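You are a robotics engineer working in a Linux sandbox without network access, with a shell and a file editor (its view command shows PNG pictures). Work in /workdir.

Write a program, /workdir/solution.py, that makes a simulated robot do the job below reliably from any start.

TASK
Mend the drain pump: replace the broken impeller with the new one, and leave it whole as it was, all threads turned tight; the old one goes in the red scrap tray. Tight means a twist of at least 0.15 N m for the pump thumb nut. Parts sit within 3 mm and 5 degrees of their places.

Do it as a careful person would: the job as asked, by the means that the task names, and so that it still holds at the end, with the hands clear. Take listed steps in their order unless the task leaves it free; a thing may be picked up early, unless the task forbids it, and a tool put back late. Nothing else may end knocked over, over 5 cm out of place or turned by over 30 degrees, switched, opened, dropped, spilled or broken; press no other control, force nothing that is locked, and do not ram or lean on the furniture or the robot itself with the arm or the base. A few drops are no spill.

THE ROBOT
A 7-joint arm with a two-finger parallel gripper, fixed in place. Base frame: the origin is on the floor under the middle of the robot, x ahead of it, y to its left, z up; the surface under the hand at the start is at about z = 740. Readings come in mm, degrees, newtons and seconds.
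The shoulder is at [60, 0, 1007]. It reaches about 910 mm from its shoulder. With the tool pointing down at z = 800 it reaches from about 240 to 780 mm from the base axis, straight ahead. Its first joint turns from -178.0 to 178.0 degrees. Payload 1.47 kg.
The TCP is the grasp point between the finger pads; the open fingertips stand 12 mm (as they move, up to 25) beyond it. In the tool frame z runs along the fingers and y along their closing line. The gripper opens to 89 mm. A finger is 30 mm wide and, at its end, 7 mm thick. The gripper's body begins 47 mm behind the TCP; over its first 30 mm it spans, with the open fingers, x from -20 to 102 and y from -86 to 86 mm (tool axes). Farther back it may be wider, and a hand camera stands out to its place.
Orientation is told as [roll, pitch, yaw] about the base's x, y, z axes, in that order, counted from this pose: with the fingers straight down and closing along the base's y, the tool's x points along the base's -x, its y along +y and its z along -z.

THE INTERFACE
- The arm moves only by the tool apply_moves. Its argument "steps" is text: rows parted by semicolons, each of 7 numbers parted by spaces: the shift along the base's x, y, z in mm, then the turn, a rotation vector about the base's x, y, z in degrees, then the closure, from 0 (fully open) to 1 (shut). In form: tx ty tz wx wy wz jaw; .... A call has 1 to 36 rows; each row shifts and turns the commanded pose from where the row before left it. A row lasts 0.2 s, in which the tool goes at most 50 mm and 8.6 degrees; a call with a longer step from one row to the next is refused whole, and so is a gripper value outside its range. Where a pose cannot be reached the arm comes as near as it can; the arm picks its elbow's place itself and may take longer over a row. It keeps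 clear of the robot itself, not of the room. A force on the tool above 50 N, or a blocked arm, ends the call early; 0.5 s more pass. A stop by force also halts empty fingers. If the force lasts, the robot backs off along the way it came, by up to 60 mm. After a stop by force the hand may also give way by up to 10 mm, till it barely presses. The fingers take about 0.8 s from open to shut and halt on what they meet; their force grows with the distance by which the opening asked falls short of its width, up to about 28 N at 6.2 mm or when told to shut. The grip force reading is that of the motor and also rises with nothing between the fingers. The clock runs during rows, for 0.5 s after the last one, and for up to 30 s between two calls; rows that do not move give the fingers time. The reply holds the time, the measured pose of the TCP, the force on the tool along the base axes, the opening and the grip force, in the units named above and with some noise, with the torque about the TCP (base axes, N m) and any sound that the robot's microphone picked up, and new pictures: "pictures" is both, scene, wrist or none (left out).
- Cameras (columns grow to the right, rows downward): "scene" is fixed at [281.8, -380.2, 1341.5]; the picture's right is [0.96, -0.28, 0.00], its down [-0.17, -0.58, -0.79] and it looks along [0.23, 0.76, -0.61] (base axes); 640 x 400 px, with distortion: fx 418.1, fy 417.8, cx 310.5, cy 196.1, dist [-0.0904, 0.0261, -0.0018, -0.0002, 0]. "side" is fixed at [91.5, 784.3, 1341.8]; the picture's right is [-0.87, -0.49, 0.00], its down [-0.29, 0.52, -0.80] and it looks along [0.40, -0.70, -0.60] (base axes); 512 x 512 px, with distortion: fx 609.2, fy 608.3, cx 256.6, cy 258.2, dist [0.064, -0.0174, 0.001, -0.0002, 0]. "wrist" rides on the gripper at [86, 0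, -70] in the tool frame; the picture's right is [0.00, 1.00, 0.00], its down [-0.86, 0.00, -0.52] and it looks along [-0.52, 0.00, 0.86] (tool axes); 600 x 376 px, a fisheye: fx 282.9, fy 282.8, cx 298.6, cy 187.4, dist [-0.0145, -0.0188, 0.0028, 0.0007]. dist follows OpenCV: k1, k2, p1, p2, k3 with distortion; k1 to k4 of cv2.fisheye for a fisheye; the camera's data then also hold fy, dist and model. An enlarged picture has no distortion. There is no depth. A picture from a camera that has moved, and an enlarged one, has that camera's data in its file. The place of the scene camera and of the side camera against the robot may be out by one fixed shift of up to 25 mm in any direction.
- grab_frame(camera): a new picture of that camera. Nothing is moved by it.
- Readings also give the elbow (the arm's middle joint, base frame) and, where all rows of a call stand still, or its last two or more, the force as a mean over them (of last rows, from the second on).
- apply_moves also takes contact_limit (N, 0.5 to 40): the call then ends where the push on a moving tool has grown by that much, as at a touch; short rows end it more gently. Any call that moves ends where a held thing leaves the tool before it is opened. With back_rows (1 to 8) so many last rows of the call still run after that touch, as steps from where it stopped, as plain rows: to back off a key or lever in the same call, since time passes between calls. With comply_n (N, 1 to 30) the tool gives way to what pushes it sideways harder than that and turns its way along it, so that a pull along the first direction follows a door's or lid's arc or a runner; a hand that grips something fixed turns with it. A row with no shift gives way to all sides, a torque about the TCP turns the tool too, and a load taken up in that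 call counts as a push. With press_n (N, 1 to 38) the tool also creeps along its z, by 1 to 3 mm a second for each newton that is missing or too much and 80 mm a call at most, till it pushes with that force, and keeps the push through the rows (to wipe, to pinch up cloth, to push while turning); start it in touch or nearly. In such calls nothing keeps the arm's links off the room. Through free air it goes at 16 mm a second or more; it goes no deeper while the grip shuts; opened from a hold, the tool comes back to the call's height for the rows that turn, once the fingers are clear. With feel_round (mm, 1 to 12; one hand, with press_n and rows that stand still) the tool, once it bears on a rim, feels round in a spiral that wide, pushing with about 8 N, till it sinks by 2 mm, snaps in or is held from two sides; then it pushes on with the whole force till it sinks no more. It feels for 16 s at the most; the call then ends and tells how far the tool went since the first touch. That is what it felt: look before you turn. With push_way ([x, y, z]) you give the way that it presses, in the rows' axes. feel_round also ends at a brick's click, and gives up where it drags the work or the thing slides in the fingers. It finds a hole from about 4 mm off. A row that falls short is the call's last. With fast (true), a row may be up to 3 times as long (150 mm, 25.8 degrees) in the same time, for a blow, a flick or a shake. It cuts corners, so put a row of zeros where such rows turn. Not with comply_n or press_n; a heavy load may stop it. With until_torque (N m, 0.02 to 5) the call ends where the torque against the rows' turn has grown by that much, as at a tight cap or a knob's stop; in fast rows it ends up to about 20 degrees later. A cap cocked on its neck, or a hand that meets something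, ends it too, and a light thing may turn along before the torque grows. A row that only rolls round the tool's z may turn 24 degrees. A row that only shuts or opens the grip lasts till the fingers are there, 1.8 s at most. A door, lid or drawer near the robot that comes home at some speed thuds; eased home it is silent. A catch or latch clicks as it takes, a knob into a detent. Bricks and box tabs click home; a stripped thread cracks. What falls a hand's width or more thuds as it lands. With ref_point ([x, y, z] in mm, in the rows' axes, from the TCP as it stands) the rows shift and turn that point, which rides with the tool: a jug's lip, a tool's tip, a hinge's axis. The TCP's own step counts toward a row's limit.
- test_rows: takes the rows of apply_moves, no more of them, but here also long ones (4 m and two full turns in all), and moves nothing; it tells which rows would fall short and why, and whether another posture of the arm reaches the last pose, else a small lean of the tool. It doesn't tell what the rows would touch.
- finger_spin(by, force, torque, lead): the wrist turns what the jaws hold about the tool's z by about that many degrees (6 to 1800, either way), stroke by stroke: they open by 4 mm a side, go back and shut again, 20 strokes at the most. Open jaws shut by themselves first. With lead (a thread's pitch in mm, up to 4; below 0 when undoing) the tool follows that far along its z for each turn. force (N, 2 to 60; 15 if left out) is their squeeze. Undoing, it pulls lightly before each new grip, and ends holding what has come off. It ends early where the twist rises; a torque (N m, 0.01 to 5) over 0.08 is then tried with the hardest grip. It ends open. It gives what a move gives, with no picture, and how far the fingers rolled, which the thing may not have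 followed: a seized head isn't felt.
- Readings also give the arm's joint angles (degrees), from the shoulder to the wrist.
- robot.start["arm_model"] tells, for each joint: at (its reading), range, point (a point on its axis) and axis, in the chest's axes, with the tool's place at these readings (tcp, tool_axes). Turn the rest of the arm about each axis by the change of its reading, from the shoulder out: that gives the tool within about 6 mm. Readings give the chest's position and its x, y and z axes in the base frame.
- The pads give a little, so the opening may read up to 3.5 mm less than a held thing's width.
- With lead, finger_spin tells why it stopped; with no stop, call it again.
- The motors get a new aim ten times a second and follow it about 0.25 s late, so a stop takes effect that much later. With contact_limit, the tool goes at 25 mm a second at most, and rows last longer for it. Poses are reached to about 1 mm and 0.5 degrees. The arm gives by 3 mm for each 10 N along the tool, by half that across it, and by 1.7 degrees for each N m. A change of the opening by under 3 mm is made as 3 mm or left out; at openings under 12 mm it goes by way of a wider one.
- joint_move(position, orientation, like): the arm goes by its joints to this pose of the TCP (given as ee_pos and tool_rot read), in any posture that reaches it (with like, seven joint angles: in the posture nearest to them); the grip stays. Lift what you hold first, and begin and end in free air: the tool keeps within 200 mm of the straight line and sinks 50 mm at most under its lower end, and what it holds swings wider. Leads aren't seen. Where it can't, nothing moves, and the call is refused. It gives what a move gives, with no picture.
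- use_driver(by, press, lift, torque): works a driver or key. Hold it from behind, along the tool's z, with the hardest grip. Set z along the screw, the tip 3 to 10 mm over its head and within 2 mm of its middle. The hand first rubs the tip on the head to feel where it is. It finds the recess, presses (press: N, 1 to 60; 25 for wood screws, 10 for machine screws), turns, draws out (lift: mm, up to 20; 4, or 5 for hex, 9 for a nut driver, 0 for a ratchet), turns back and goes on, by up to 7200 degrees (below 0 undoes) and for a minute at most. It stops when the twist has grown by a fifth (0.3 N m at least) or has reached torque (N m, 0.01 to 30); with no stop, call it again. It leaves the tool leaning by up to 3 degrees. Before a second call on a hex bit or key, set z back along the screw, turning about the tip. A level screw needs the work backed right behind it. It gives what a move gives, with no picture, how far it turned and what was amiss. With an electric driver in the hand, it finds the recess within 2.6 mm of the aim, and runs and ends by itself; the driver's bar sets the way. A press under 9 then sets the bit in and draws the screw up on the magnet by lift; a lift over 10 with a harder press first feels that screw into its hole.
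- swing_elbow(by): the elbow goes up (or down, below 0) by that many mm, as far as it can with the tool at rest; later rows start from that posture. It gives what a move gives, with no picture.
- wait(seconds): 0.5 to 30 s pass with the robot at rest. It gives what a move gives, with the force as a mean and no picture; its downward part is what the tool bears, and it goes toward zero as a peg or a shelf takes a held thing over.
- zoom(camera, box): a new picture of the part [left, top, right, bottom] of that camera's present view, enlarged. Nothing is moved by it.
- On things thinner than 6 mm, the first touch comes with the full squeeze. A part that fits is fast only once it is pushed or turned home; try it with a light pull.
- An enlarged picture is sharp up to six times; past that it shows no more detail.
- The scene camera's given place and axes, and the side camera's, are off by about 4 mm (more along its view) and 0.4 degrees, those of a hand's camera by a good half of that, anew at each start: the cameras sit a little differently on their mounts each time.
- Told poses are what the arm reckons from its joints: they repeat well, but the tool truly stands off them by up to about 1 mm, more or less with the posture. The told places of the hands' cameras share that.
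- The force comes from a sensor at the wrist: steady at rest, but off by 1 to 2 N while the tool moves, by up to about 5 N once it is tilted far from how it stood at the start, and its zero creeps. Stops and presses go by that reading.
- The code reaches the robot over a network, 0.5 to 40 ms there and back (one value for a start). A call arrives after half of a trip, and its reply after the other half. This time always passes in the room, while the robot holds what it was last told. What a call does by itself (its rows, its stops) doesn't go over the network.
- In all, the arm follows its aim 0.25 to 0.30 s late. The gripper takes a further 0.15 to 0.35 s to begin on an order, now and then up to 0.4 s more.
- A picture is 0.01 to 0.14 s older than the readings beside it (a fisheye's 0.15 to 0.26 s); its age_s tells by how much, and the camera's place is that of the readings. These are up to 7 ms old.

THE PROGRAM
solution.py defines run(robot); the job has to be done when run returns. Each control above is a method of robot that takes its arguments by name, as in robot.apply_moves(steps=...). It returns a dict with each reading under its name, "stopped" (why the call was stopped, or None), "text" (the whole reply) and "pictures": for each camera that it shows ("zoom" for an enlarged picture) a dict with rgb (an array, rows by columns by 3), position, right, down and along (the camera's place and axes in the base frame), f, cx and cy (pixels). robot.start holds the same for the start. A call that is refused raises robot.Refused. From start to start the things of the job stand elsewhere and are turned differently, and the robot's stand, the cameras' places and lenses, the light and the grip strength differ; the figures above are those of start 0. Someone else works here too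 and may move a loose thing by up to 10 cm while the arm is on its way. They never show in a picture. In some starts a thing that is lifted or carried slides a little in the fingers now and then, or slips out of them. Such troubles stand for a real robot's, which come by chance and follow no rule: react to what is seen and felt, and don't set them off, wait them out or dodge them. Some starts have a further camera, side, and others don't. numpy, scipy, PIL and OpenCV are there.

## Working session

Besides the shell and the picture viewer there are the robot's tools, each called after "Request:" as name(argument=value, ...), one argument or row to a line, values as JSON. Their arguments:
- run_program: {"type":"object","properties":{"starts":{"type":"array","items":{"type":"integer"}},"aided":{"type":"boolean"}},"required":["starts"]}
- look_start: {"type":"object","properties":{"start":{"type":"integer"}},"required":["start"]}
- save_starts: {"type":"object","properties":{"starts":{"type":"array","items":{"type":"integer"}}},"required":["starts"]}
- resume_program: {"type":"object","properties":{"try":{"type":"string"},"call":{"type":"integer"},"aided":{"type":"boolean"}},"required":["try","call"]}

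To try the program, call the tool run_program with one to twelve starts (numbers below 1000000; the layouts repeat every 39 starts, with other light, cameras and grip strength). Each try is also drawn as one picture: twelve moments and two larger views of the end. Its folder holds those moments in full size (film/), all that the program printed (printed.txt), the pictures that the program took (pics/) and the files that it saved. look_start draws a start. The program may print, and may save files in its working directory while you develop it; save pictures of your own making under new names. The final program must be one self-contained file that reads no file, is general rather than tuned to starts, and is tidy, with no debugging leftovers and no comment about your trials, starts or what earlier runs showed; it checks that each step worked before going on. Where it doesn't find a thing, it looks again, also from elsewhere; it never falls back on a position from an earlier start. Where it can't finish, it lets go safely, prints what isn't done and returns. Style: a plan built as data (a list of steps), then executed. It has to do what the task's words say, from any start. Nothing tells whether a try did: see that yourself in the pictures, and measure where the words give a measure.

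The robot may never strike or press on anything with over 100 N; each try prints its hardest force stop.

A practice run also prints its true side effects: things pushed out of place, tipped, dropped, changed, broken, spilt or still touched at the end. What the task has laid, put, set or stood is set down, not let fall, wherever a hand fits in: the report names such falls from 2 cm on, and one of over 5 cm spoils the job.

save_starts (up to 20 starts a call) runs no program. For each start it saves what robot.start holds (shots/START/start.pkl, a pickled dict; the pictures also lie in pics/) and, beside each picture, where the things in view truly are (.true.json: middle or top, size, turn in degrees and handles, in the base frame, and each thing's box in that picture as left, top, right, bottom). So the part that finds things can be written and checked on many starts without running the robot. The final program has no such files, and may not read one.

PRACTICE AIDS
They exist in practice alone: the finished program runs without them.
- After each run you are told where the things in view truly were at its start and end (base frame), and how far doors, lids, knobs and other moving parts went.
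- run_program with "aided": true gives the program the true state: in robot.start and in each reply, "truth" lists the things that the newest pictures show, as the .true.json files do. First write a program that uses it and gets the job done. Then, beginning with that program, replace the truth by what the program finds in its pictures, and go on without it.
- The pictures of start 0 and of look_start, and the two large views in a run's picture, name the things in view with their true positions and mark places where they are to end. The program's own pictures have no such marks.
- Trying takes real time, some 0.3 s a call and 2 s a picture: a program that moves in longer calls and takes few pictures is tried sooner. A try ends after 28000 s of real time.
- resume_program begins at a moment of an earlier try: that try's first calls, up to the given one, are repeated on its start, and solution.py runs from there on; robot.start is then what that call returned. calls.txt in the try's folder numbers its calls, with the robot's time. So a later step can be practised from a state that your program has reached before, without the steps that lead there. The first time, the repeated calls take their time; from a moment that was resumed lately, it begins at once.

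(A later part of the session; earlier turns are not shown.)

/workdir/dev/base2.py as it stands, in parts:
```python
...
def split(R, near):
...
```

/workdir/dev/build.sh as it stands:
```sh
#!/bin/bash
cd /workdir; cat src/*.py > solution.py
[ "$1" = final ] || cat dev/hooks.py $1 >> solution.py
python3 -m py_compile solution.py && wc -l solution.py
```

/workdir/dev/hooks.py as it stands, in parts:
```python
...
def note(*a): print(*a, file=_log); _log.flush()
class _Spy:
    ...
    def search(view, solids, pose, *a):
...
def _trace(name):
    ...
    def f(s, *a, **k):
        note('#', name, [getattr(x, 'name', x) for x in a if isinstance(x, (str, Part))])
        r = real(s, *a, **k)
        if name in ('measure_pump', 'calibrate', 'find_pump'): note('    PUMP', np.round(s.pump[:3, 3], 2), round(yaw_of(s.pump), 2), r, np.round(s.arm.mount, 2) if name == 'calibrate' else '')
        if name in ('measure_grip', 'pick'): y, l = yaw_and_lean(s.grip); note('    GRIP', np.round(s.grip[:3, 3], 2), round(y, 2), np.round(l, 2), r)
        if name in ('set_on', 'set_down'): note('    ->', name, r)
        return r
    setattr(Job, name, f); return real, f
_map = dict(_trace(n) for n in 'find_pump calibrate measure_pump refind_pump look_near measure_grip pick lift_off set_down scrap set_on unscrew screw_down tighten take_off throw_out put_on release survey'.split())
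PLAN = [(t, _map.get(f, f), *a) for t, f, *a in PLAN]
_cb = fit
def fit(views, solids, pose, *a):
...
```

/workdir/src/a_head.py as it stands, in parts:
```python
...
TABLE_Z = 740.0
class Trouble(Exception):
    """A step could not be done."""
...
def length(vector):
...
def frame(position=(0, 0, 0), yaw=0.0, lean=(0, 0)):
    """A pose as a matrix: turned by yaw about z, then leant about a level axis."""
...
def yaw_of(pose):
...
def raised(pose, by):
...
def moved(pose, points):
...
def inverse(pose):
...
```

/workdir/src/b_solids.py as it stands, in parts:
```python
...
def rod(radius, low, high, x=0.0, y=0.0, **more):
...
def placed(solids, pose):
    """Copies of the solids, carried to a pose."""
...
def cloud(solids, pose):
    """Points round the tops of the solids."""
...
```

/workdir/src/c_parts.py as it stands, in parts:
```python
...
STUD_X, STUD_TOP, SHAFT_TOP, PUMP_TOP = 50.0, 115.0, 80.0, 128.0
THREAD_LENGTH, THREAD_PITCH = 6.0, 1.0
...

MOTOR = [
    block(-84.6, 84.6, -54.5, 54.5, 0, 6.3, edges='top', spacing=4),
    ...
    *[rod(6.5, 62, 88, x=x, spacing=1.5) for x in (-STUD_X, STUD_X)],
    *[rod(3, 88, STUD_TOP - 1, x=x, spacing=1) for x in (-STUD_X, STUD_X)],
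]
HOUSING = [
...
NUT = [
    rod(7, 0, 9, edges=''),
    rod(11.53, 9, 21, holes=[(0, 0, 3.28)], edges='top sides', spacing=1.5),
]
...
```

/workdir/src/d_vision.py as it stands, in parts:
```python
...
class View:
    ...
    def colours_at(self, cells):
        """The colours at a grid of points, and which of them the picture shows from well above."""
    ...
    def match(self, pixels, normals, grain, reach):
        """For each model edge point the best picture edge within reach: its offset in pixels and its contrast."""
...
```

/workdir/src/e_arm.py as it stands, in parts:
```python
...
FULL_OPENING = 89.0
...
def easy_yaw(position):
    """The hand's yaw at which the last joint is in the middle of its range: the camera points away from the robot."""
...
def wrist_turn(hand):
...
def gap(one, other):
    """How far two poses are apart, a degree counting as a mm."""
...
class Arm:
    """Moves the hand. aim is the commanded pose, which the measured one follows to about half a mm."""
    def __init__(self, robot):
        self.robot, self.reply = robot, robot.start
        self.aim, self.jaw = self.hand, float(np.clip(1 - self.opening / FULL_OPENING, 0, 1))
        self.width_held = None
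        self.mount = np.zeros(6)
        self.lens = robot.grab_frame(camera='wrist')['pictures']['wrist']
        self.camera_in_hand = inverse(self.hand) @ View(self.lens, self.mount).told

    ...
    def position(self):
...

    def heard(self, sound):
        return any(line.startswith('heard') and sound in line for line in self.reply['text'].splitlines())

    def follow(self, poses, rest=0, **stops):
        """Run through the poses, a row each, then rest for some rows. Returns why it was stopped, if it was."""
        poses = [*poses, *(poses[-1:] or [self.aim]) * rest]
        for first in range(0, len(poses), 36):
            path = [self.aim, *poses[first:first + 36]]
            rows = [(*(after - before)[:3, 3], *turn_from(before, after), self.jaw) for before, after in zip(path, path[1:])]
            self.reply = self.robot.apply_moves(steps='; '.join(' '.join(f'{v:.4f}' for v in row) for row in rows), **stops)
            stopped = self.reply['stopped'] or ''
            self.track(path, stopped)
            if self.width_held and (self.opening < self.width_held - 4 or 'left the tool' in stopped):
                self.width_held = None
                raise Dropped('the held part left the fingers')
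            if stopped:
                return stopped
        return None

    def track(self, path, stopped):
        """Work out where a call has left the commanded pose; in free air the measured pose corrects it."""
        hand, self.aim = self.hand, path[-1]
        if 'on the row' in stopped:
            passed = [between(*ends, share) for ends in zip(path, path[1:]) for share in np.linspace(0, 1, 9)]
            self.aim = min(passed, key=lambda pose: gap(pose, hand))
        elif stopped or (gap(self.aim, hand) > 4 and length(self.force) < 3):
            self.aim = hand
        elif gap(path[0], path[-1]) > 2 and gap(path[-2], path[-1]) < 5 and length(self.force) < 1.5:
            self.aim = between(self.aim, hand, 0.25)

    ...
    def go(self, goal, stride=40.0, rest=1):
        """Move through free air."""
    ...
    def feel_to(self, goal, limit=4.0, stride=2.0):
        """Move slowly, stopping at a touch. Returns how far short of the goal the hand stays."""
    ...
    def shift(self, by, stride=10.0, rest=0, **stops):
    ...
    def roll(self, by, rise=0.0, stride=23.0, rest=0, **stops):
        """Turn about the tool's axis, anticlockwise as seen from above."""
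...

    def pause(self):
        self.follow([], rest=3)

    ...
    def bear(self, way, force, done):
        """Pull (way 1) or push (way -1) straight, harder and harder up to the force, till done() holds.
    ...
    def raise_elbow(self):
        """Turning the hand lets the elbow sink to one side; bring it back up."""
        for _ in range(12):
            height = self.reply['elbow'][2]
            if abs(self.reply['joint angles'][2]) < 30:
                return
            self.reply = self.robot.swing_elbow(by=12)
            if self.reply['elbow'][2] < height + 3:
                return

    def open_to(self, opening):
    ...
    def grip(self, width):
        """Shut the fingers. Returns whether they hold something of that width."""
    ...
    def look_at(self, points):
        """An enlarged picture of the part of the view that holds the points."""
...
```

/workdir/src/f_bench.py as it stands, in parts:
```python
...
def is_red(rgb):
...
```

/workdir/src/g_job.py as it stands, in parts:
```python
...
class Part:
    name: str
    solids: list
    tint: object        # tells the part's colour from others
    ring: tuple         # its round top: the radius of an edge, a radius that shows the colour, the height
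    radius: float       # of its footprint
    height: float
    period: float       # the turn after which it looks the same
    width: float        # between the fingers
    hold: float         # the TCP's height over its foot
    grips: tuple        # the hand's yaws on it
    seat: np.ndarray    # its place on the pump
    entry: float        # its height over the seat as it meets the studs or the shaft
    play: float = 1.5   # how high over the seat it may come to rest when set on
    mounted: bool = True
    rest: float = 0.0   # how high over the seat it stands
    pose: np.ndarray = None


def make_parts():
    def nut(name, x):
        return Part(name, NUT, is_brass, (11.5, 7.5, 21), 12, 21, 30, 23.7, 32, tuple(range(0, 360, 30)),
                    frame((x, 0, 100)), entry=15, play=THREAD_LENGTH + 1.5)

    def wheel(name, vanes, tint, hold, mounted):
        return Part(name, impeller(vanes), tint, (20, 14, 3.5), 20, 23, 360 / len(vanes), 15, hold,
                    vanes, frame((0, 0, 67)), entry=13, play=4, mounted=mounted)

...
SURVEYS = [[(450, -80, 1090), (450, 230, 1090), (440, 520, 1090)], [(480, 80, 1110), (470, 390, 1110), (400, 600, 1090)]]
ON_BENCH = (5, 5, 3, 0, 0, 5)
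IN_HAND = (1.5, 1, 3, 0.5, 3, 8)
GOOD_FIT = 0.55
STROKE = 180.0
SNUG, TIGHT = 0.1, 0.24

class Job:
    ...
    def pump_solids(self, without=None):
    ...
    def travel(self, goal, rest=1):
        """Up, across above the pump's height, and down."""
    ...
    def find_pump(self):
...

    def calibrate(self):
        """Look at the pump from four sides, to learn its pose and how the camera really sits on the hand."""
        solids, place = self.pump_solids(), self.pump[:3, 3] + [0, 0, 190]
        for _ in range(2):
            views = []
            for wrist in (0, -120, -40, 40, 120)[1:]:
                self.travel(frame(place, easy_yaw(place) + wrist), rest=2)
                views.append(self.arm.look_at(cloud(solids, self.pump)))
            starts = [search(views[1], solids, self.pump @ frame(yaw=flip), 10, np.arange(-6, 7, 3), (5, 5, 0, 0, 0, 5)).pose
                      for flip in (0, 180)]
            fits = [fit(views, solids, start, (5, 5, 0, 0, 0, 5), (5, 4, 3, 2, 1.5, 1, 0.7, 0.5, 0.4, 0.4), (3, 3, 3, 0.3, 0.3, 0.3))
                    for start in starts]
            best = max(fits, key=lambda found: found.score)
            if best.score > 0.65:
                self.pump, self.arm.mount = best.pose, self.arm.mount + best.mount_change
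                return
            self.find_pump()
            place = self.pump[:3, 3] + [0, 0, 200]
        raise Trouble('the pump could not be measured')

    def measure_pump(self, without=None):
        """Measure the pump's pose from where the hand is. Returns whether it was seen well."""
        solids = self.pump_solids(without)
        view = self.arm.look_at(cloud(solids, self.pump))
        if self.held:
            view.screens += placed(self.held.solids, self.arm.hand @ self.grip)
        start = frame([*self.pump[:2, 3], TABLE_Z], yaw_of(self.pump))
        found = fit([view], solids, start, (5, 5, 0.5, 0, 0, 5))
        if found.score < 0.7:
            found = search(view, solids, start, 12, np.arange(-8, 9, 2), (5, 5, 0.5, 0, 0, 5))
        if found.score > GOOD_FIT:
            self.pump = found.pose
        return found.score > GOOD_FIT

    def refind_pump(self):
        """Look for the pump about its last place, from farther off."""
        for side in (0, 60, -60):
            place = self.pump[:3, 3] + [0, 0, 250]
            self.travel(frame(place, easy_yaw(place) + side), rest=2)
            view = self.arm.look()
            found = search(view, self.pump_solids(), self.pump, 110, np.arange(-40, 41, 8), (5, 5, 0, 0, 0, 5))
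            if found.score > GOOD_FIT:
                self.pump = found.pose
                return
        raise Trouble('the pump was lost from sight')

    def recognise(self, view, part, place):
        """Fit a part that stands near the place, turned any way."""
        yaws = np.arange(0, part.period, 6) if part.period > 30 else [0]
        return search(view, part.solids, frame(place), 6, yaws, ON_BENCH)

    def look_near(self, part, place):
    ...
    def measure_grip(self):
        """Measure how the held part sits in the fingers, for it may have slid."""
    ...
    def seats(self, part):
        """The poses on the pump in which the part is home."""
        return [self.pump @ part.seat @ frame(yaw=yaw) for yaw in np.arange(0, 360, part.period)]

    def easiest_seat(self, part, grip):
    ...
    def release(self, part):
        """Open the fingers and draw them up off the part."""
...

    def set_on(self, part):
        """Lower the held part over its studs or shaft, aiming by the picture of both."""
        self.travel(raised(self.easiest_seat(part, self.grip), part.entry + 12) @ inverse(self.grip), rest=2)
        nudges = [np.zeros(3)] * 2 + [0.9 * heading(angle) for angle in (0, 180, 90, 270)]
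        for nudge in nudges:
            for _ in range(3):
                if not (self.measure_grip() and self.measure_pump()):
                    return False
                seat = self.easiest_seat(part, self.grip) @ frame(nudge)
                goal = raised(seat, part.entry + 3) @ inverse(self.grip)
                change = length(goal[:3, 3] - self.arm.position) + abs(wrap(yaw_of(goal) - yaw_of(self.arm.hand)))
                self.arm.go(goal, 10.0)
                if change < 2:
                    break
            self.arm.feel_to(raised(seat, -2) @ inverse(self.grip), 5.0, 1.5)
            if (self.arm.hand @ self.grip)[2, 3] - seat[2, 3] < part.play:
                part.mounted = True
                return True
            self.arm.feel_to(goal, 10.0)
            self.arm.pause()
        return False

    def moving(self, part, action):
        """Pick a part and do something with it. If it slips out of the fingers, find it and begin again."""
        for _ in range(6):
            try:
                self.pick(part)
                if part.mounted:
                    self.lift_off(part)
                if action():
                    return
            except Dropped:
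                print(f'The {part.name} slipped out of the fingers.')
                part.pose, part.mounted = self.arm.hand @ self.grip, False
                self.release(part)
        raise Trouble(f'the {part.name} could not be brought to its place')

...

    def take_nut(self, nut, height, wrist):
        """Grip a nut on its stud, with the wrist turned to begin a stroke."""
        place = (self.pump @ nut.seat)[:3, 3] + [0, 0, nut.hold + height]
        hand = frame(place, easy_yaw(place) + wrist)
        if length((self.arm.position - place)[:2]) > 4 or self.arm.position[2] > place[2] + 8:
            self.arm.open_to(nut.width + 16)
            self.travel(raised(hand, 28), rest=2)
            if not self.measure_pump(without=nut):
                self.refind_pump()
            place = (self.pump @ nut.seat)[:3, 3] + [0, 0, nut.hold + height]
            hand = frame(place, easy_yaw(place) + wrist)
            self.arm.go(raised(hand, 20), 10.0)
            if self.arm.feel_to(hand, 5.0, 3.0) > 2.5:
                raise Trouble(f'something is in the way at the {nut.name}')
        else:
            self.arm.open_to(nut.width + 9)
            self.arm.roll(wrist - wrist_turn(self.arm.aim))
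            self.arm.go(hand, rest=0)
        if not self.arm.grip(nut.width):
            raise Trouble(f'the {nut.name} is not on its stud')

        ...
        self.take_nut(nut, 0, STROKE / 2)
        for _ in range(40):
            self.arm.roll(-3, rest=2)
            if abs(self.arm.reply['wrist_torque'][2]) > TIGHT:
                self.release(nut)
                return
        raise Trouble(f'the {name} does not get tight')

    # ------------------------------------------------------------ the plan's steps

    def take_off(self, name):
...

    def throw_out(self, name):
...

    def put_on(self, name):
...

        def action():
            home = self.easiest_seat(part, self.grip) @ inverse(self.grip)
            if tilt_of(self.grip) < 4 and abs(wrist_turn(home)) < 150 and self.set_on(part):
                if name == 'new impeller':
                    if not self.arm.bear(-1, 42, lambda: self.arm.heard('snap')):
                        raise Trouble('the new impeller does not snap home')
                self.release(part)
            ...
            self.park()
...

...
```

Request:
resume_program(
  try="019_start40",
  call=490,
  aided=true,
)

```text
start 40: the program ran to its end; ended at 863 s after 98 calls; force stops 0; side effects: none; picture: runs/022_start40/film.png
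truly, at the start (base frame, mm): pump motor middle [590.0, 324.0, 797.0], turned -86.0 degrees; pump housing middle [578.0, 323.0, 818.0], turned -86.0 degrees; pump cover middle [590.0, 324.0, 851.0], turned -86.0 degrees; new impeller middle [627.0, 560.0, 755.0], turned 49.0 degrees; pump thumb nut middle [586.0, 374.0, 850.0], turned -86.0 degrees; pump thumb nut middle [594.0, 274.0, 850.0], turned -86.0 degrees; red scrap tray top [682.0, 147.0, 744.0], turned -96.0 degrees
truly, at the end (base frame, mm): pump motor middle [589.0, 325.0, 797.0], turned -85.0 degrees; pump housing middle [577.0, 324.0, 818.0], turned -85.0 degrees; pump cover middle [589.0, 325.0, 851.0], turned 95.0 degrees; pump thumb nut middle [585.0, 374.0, 850.0], turned -8.0 degrees; pump thumb nut middle [473.0, 199.0, 750.0], turned -17.0 degrees; broken impeller middle [680.0, 149.0, 755.0], turned -40.0 degrees; red scrap tray top [682.0, 147.0, 744.0], turned -96.0 degrees; parts tray middle [629.0, 566.0, 747.0], turned -88.0 degrees; red scrap tray middle [682.0, 147.0, 747.0], turned -96.0 degrees; leaflet middle [871.0, 342.0, 873.0], turned -90.0 degrees
near 155 [40.0] 0.03 23.7 
regrip -54 [39.0] -0.01 23.7 
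fast 150 156 [-9.0] 0.24 22.7 
regrip -55 [-9.0] -0.04 23.0 
fast 150 again 155 [-9.0] 0.18 22.7 
regrip -54 [-9.0] 0.05 22.7 
30deg/s 156 [-10.0] 0.17 23.0 
regrip -55 [-10.0] 0.01 23.0 
loosened -10 [62.0] -0.02 23.0 
regrip -55 [62.0] -0.01 23.7 
30deg/s 156 [-7.0] 0.25 23.0 
regrip -54 [-7.0] 0.03 23.0 
until 0.12 -55 [-7.0] -0.15 23.0 stopped in row 2: the torque grew by the amou
regrip -55 [-7.0] -0.02 23.0 
until 0.15 -55 [-7.0] -0.13 23.0 stopped in row 2: the torque grew by the amou
regrip -54 [-7.0] 0.06 23.0 
until 0.18 -55 [-7.0] -0.11 23.0 stopped in row 2: the torque grew by the amou
regrip -54 [-7.0] -0.02 23.0 
until 0.21 -55 [-7.0] -0.15 23.0 stopped in row 2: the torque grew by the amou
regrip -54 [-7.0] 0.04 23.0 
until 0.25 -56 [-7.0] -0.1 23.0 stopped in row 2: the torque grew by the amou
regrip -54 [-7.0] 0.09 23.0 
until 0.30 -57 [-7.0] -0.07 23.7 stopped in row 3: the torque grew by the amou
regrip -55 [-7.0] 0.08 23.0 
loosened -10 [64.0] 0.01 23.0 
regrip -55 [64.0] -0.02 23.7 
['mean force: [0.26, -0.04, 0.07]', 'wrist_torque: [0.0, 0.02, 0.0]', 'opening: 35.8', 'finger_force: 0.1', 'fingers rolled: 78.0', 'strokes: 2', 'stopped: the twist at the wrist rose to the torque asked for']
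spin -78 [-2.0] 0.0 35.8 the twist at the wrist rose to the torque ask
['mean force: [0.3, 0.22, 0.17]', 'wrist_torque: [-0.04, 0.01, 0.0]', 'opening: 35.2', 'finger_force: 0.1', 'fingers rolled: 120.0', 'strokes: 3']
spin 157 [-8.0] 0.0 35.2
```

```bash
cd /workdir && cat > dev/x_tight.py <<'E'
def _run(robot):
    arm = Arm(robot); arm.jaw=1.0
    def nutyaw():
        r2=robot.grab_frame(camera='wrist')
        return [t['yaw'] for t in (r2.get('truth') or []) if ('nut' in t['name'] and abs(t['centre'][1]-374)<8) or 'motor' in t['name']]
    def show(t): print(t, round(yaw_of(arm.hand)), nutyaw(), arm.reply['wrist_torque'][2], arm.opening, (arm.reply['stopped'] or '')[:45])
    def back():
        arm.open_to(33); arm.roll(90-wrist_turn(arm.aim)); arm.grip(23.7); show('regrip')
    show('factory')
    for k in range(9): arm.roll(4); show('undo')
    arm.roll(30); back()
    for tq in (0.1,0.15,0.2,0.25):
        r=robot.finger_spin(by=120,force=28,torque=tq,lead=1); arm.reply=r; arm.aim=arm.hand
        print([l for l in r['text'].split('\n')[8:] if not l.startswith(('joint','elbow','chest'))]); show('spin %.2f'%tq)
    back(); arm.roll(-150); show('fast 150'); 
    back(); arm.roll(-150); show('fast 150 again')
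E
dev/build.sh dev/x_tight.py
```

```text
1363 solution.py
```

Request:
resume_program(
  try="019_start40",
  call=34,
  aided=true,
)

```text
start 40: the program ran to its end; ended at 145 s after 48 calls; force stops 0; side effects: pump nut0 is still touched; picture: runs/023_start40/film.png
truly, at the start (base frame, mm): pump motor middle [590.0, 324.0, 797.0], turned -86.0 degrees; pump housing middle [578.0, 323.0, 818.0], turned -86.0 degrees; pump cover middle [590.0, 324.0, 851.0], turned -86.0 degrees; new impeller middle [627.0, 560.0, 755.0], turned 49.0 degrees; pump thumb nut middle [586.0, 374.0, 850.0], turned -86.0 degrees; pump thumb nut middle [594.0, 274.0, 850.0], turned -86.0 degrees; red scrap tray top [682.0, 147.0, 744.0], turned -96.0 degrees
truly, at the end (base frame, mm): pump motor middle [590.0, 324.0, 797.0], turned -86.0 degrees; pump housing middle [578.0, 323.0, 818.0], turned -86.0 degrees; pump cover middle [590.0, 324.0, 851.0], turned -86.0 degrees; new impeller middle [627.0, 560.0, 755.0], turned 49.0 degrees; pump thumb nut middle [586.0, 374.0, 850.0], turned -106.0 degrees; pump thumb nut middle [594.0, 274.0, 850.0], turned -86.0 degrees; red scrap tray top [682.0, 147.0, 744.0], turned -96.0 degrees; parts tray middle [629.0, 566.0, 747.0], turned -88.0 degrees; red scrap tray middle [682.0, 147.0, 747.0], turned -96.0 degrees; leaflet middle [871.0, 342.0, 873.0], turned -90.0 degrees
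factory 125 [-86.0, -86.0] 0.0 24.0 
undo 129 [-86.0, -82.0] -0.05 24.0 
undo 133 [-86.0, -78.0] -0.04 24.0 
undo 137 [-86.0, -74.0] -0.04 24.0 
undo 141 [-86.0, -70.0] -0.03 24.0 
undo 145 [-86.0, -66.0] 0.0 24.0 
undo 149 [-86.0, -62.0] -0.02 24.0 
undo 153 [-86.0, -58.0] 0.0 24.0 
undo 157 [-86.0, -54.0] -0.01 24.0 
undo 161 [-86.0, -50.0] -0.01 24.0 
regrip -54 [-86.0, -20.0] 0.01 24.0 
['fingers rolled: 80.0', 'strokes: 3', 'stopped: the twist at the wrist rose to the torque asked for']
spin 0.10 -139 [-86.0, -95.0] 0.0 36.5 the twist at the wrist rose to the torque ask
['fingers rolled: 0.0', 'strokes: 2', 'stopped: the twist at the wrist rose to the torque asked for']
spin 0.15 -139 [-86.0, -95.0] 0.0 35.2 the twist at the wrist rose to the torque ask
['fingers rolled: 1.0', 'strokes: 2', 'stopped: the twist at the wrist rose to the torque asked for']
spin 0.20 -143 [-86.0, -99.0] -0.01 35.2 the twist at the wrist rose to the torque ask
['fingers rolled: 1.0', 'strokes: 2', 'stopped: the twist at the wrist rose to the torque asked for']
spin 0.25 -148 [-86.0, -102.0] -0.01 35.2 the twist at the wrist rose to the torque ask
regrip -55 [-86.0, -102.0] -0.02 23.0 
fast 150 156 [-86.0, -105.0] 0.04 23.7 
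regrip -55 [-86.0, -105.0] -0.03 23.7 
fast 150 again 155 [-86.0, -106.0] 0.09 23.7
```

```bash
cd /workdir && python3 - <<'E'
def edit(path):
    global s, cur
    cur=path; s=open(path).read()
def rep(a,b):
    global s
    assert s.count(a)==1,(s.count(a),a)
    s=s.replace(a,b)
def between(a,b,new):
    global s
    i=s.index(a); j=s.index(b,i); s=s[:i]+new+s[j:]
def save(): open(cur,'w').write(s)

edit('src/e_arm.py')
rep("self.width_held = None\n        self.mount","self.width_held, self.sounds = None, ''\n        self.mount")
between("    def heard(self","    def follow(",'''    def note(self, reply):
        """Take in a reply. Returns why its call was stopped, if it was."""
        self.reply = reply
        self.sounds += ' '.join(line for line in reply['text'].splitlines() if line.startswith('heard'))
        return reply['stopped'] or ''

''')
rep('''            self.reply = self.robot.apply_moves(steps='; '.join(' '.join(f'{v:.4f}' for v in row) for row in rows), **stops)
            stopped = self.reply['stopped'] or ''
''','''            text = '; '.join(' '.join(f'{value:.4f}' for value in row) for row in rows)
            stopped = self.note(self.robot.apply_moves(steps=text, **stops))
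''')
rep("        elif stopped or (gap","        elif stopped or (gap")
rep('''    def pause(self):''','''    def feel_round(self):
        """Press the held part down lightly and circle with it till it sinks onto its studs."""
        self.follow([], rest=10, press_n=6, feel_round=3)
        self.aim = self.hand

    def holds_twist(self, twist):
        """Whether what is between the fingers withstands this twist, clockwise. Ends open."""
        stopped = self.note(self.robot.finger_spin(by=60, force=28, torque=twist, lead=THREAD_PITCH))
        self.aim, self.jaw, self.width_held = self.hand, 1 - self.opening / FULL_OPENING, None
        return 'torque asked' in stopped

    def pause(self):''')
rep("self.reply = self.robot.swing_elbow(by=12)","self.note(self.robot.swing_elbow(by=12))")
save()

edit('src/c_parts.py')
rep('''MOTOR = [''','''STUD = rod(3, 88, STUD_TOP - 1, spacing=1)
MOTOR = [''')
rep('''    *[rod(3, 88, STUD_TOP - 1, x=x, spacing=1) for x in (-STUD_X, STUD_X)],
]''','''    *placed([STUD], frame((-STUD_X, 0, 0))), *placed([STUD], frame((STUD_X, 0, 0))),
]
RED_BLOCK = np.array([[(x, y, 40) for x in range(-18, 19, 6)] for y in (40, 44, 48)], float)''')
save()

edit('src/g_job.py')
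rep('''    play: float = 1.5 ''','''    seatings: tuple = (0,)  # the yaws at which it may sit there
    play: float = 1.5 ''')
rep("entry=15, play=","entry=15, seatings=tuple(range(0, 360, 30)), play=")
rep("entry=13, play=4","entry=13, seatings=vanes, play=4")
rep("for yaw in np.arange(0, 360, part.period)]","for yaw in part.seatings]")
rep("SNUG, TIGHT = 0.1, 0.24","SNUG, TIGHT = 0.12, 0.2")
between("    def calibrate(","    def refind_pump(",'''    def calibrate(self):
        """Look at the pump from four sides, to learn its pose and how the camera really sits on the hand."""
        solids = self.pump_solids()
        for _ in range(2):
            place, views = self.pump[:3, 3] + [0, 0, 190], []
            for wrist in (-120, -40, 40, 120):
                self.travel(frame(place, easy_yaw(place) + wrist), rest=2)
                views.append(self.arm.look_at(cloud(solids, self.pump)))
            start = max((self.pump @ frame(yaw=flip) for flip in (0, 180)),
                        key=lambda pose: sum(is_red(view.colours_at(moved(pose, RED_BLOCK))[0]).sum() for view in views))
            start = search(views[1], solids, start, 10, np.arange(-6, 7, 3), ON_TABLE).pose
            found = fit(views, solids, start, ON_TABLE, (5, 4, 3, 2, 1.5, 1, 0.7, 0.5, 0.4, 0.4), MOUNT_FREEDOM)
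            if found.score > 0.65:
                self.pump, self.arm.mount = found.pose, self.arm.mount + found.mount_change
                return
            self.find_pump()
        raise Trouble('the pump could not be measured')

    def look_at_pump(self, points):
        """A picture of the motor; the parts on it and in the hand, which have some play, only screen it."""
        view = self.arm.look_at(points)
        view.screens += placed(self.pump_solids()[len(MOTOR):], self.pump)
        if self.held:
            view.screens += placed(self.held.solids, self.arm.hand @ self.grip)
        return view

    def measure_pump(self):
        """Measure the pump's pose from where the hand is. Returns whether it was seen well."""
        view, freedom = self.look_at_pump(cloud(self.pump_solids(), self.pump)), (5, 5, 0.5, 0, 0, 5)
        start = frame([*self.pump[:2, 3], TABLE_Z], yaw_of(self.pump))
        found = fit([view], MOTOR, start, freedom)
        if found.score < 0.7:
            found = search(view, MOTOR, start, 12, np.arange(-8, 9, 2), freedom)
        if found.score > GOOD_FIT:
            self.pump = found.pose
        return found.score > GOOD_FIT

    def measure_stud(self, nut):
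        """Correct the pump's pose by a close look at the stud under the held nut."""
        foot = self.pump @ frame((nut.seat[0, 3], 0, 0))
        found = fit([self.look_at_pump(cloud([rod(12, 0, 95), rod(12, 0, 125)], foot))], [STUD], foot, (1, 1, 0, 0, 0, 0),
                    (1, 0.6, 0.4, 0.4))
        if found.score > GOOD_FIT:
            self.pump = found.pose @ inverse(foot) @ self.pump

''')
rep("ON_BENCH = (5, 5, 3, 0, 0, 5)","ON_TABLE = (5, 5, 0, 0, 0, 5)\nON_BENCH = (5, 5, 3, 0, 0, 5)\nMOUNT_FREEDOM = (3, 3, 3, 0.3, 0.3, 0.3)")
rep('''        yaws = np.arange(0, part.period, 6) if part.period > 30 else [0]
        return search(view, part.solids, frame(place), 6, yaws, ON_BENCH)
''','''        yaws = np.arange(-part.period / 2, part.period / 2, 6) if part.period > 30 else [0]
        return search(view, part.solids, frame(place, 0 if part.pose is None else yaw_of(part.pose)), 6, yaws, ON_BENCH)
''')
between("    def set_on(","    def moving(",'''    def set_on(self, part):
        """Lower the held part over its studs or shaft, aiming by pictures of both. Returns whether it went on."""
        def hand_over_seat(height):
            return raised(self.easiest_seat(part, self.grip), height) @ inverse(self.grip)

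        def is_on():
            return self.arm.position[2] < hand_over_seat(part.play)[2, 3]

        self.travel(hand_over_seat(part.entry + 10), rest=2)
        for _ in range(5):
            if not (self.measure_grip() and self.measure_pump()):
                return False
            if part.solids is NUT:
                self.measure_stud(part)
            if gap(self.arm.hand, hand_over_seat(part.entry + 10)) < 4:
                self.arm.go(hand_over_seat(part.entry + 3), 5.0)
                self.arm.feel_to(hand_over_seat(-2), 5.0, 1.5)
                if not is_on():
                    self.arm.feel_round()
                if is_on():
                    part.mounted = True
                    return True
                self.arm.feel_to(raised(self.arm.aim, hand_over_seat(part.entry + 4)[2, 3] - self.arm.aim[2, 3]), 10.0)
            self.arm.go(hand_over_seat(part.entry + 10), 10.0, rest=2)
        return False

''')
between("    def take_nut(","    # ------------------------------------------------------------ the plan's",'''    def take_nut(self, nut, wrist):
        """Grip a nut on its stud, with the wrist turned to begin a stroke."""
        def hand():
            place = (self.pump @ nut.seat)[:3, 3] + [0, 0, nut.hold + nut.rest]
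            return frame(place, easy_yaw(place) + wrist)

        if length(self.arm.position - hand()[:3, 3]) < 5:
            self.arm.open_to(nut.width + 9)
            self.arm.roll(wrist - wrist_turn(self.arm.aim))
            self.arm.go(hand(), rest=0)
            if self.arm.grip(nut.width):
                return
            self.release(nut)
        for _ in range(4):
            self.arm.open_to(nut.width + 16)
            self.travel(raised(hand(), 28), rest=2)
            if not self.measure_pump():
                self.refind_pump()
                continue
            self.arm.go(raised(hand(), 20), 10.0)
            if self.arm.feel_to(hand(), 5.0, 3.0) < 2.5 and self.arm.grip(nut.width):
                return
            self.release(nut)
        raise Trouble(f'the {nut.name} could not be gripped on its stud')

    def comes_away(self):
        """Try the held thing with a light pull, and set it back."""
        start = self.arm.position[2]
        self.arm.shift([0, 0, 2.5], stride=1.5, rest=2)
        loose = self.arm.position[2] - start > 1.3
        self.arm.shift([0, 0, -2.5], stride=1.5)
        return loose

    def unscrew(self, name):
        nut = self.parts[name]
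        for _ in range(24):
            self.take_nut(nut, -STROKE / 2)
            self.arm.roll(STROKE, STROKE_LEAD)
            nut.rest = min(nut.rest + STROKE_LEAD, THREAD_LENGTH)
            if nut.rest == THREAD_LENGTH and self.comes_away():
                self.release(nut)
                return
        raise Trouble(f'the {name} does not come off its thread')

    def screw_down(self, name):
        nut = self.parts[name]
        nut.rest = THREAD_LENGTH
        for _ in range(24):
            self.take_nut(nut, STROKE / 2)
            self.arm.shift([0, 0, -0.7])
            snug = self.arm.roll(-STROKE, -STROKE_LEAD, until_torque=SNUG)
            nut.rest = max(nut.rest - STROKE_LEAD, 0)
            if snug and nut.rest < 1:
                self.release(nut)
                nut.rest = 0
                return
        raise Trouble(f'the {name} does not draw down')

    def tighten(self, name):
        """Turn the nut as hard as the fingers can, then test that it withstands the twist."""
        nut = self.parts[name]
        for _ in range(6):
            self.take_nut(nut, STROKE / 2)
            self.arm.roll(-STROKE / 2)
            if self.arm.holds_twist(TIGHT):
                self.release(nut)
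                return
        raise Trouble(f'the {name} does not get tight')

''')
rep("STROKE = 180.0","STROKE = 180.0\nSTROKE_LEAD = THREAD_PITCH * STROKE / 360")
rep('''                    if not self.arm.bear(-1, 42, lambda: self.arm.heard('snap')):
''','''                    if 'snap' not in self.arm.sounds and not self.arm.bear(-1, 42, lambda: 'snap' in self.arm.sounds):
''')
rep('''        def action():
''','''        def action():
            self.arm.sounds = ''
''')
save()
edit('dev/hooks.py')
rep("measure_pump refind_pump","measure_pump measure_stud refind_pump")
rep("('measure_pump', 'calibrate'","('measure_pump', 'measure_stud', 'calibrate'")
rep("_cb = fit","np.set_printoptions(suppress=True)\n_cb = fit")
save()
E
dev/build.sh
cat > dev/stats.py <<'E'
import sys,re,glob,numpy as np
for d in sorted(glob.glob('runs/'+sys.argv[1]+'_*')):
    L=open(d+'/log.txt').read().split('\n'); out=[]; part=''; g0=None; F=0; ff=[]; last=''; stage=''
    for i,l in enumerate(L):
        if l.startswith('# pick'): part=l[9:-2].replace(' impeller','').replace(' nut','')
        if l.startswith('# ') and l.split()[1] in('pick','lift_off','set_down','set_on','scrap','unscrew','screw_down','tighten'): stage=l.split()[1]
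        m=re.match(r'\s+GRIP \[(.*?)\] (\S+) \[(.*?)\] (\w+)',l)
        if m:
            g=np.array([*m[1].split(),m[2],*m[3].split()],float)
            if m[4]=='None': g0=g
            elif m[4]=='False': out.append('%s:GRIPFAIL'%part)
            else:
                e=g-g0; e[3]=(e[3]+180)%360-180
                if np.abs(e[:3]).max()>2 or np.abs(e[4:]).max()>2.5: out.append('%s:slide%s'%(part,np.round(e,0).astype(int).tolist()))
                g0=g
        if 'held thing' in l or re.search(r'j1.00.*op [01]\.\d',l): out.append('%s:DROP(%s z%s%s L%d)'%(part,stage,re.search(r'-> \[.*?, .*?, (\d+)',l)[1],' thud' if 'thud' in l else '',i))
        if 'feel_round' in l: out.append(part+':feel')
        if 'heard: snap' in l or 'heard: pop' in l: out.append(('snap' if 'snap' in l else 'pop')+re.search(r'F \[.*?, .*?, (-?\d+)',last)[1])
        elif 'heard' in l and 'held thing' not in l: out.append('HEARD'+l[l.index('heard'):][5:14]+'L%d'%i)
        if l.startswith('# refind'): out.append('REFIND')
        if l.startswith('# survey') and i>30: out.append('SURVEY')
        if 'PUMP' in l and 'False' in l: out.append('PUMPFAIL')
        if '-> set_on False' in l: out.append(part+':SETFAIL')
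        if '-> set_down False' in l: out.append(part+':DOWNFAIL')
        if 'finger_spin' in l: out.append('T' if 'rose to' in l else 't?')
        if l.startswith('  t'): last=l
    print(d[5:],' '.join(out).replace(', ',','))
E
```

```text
1391 solution.py
```

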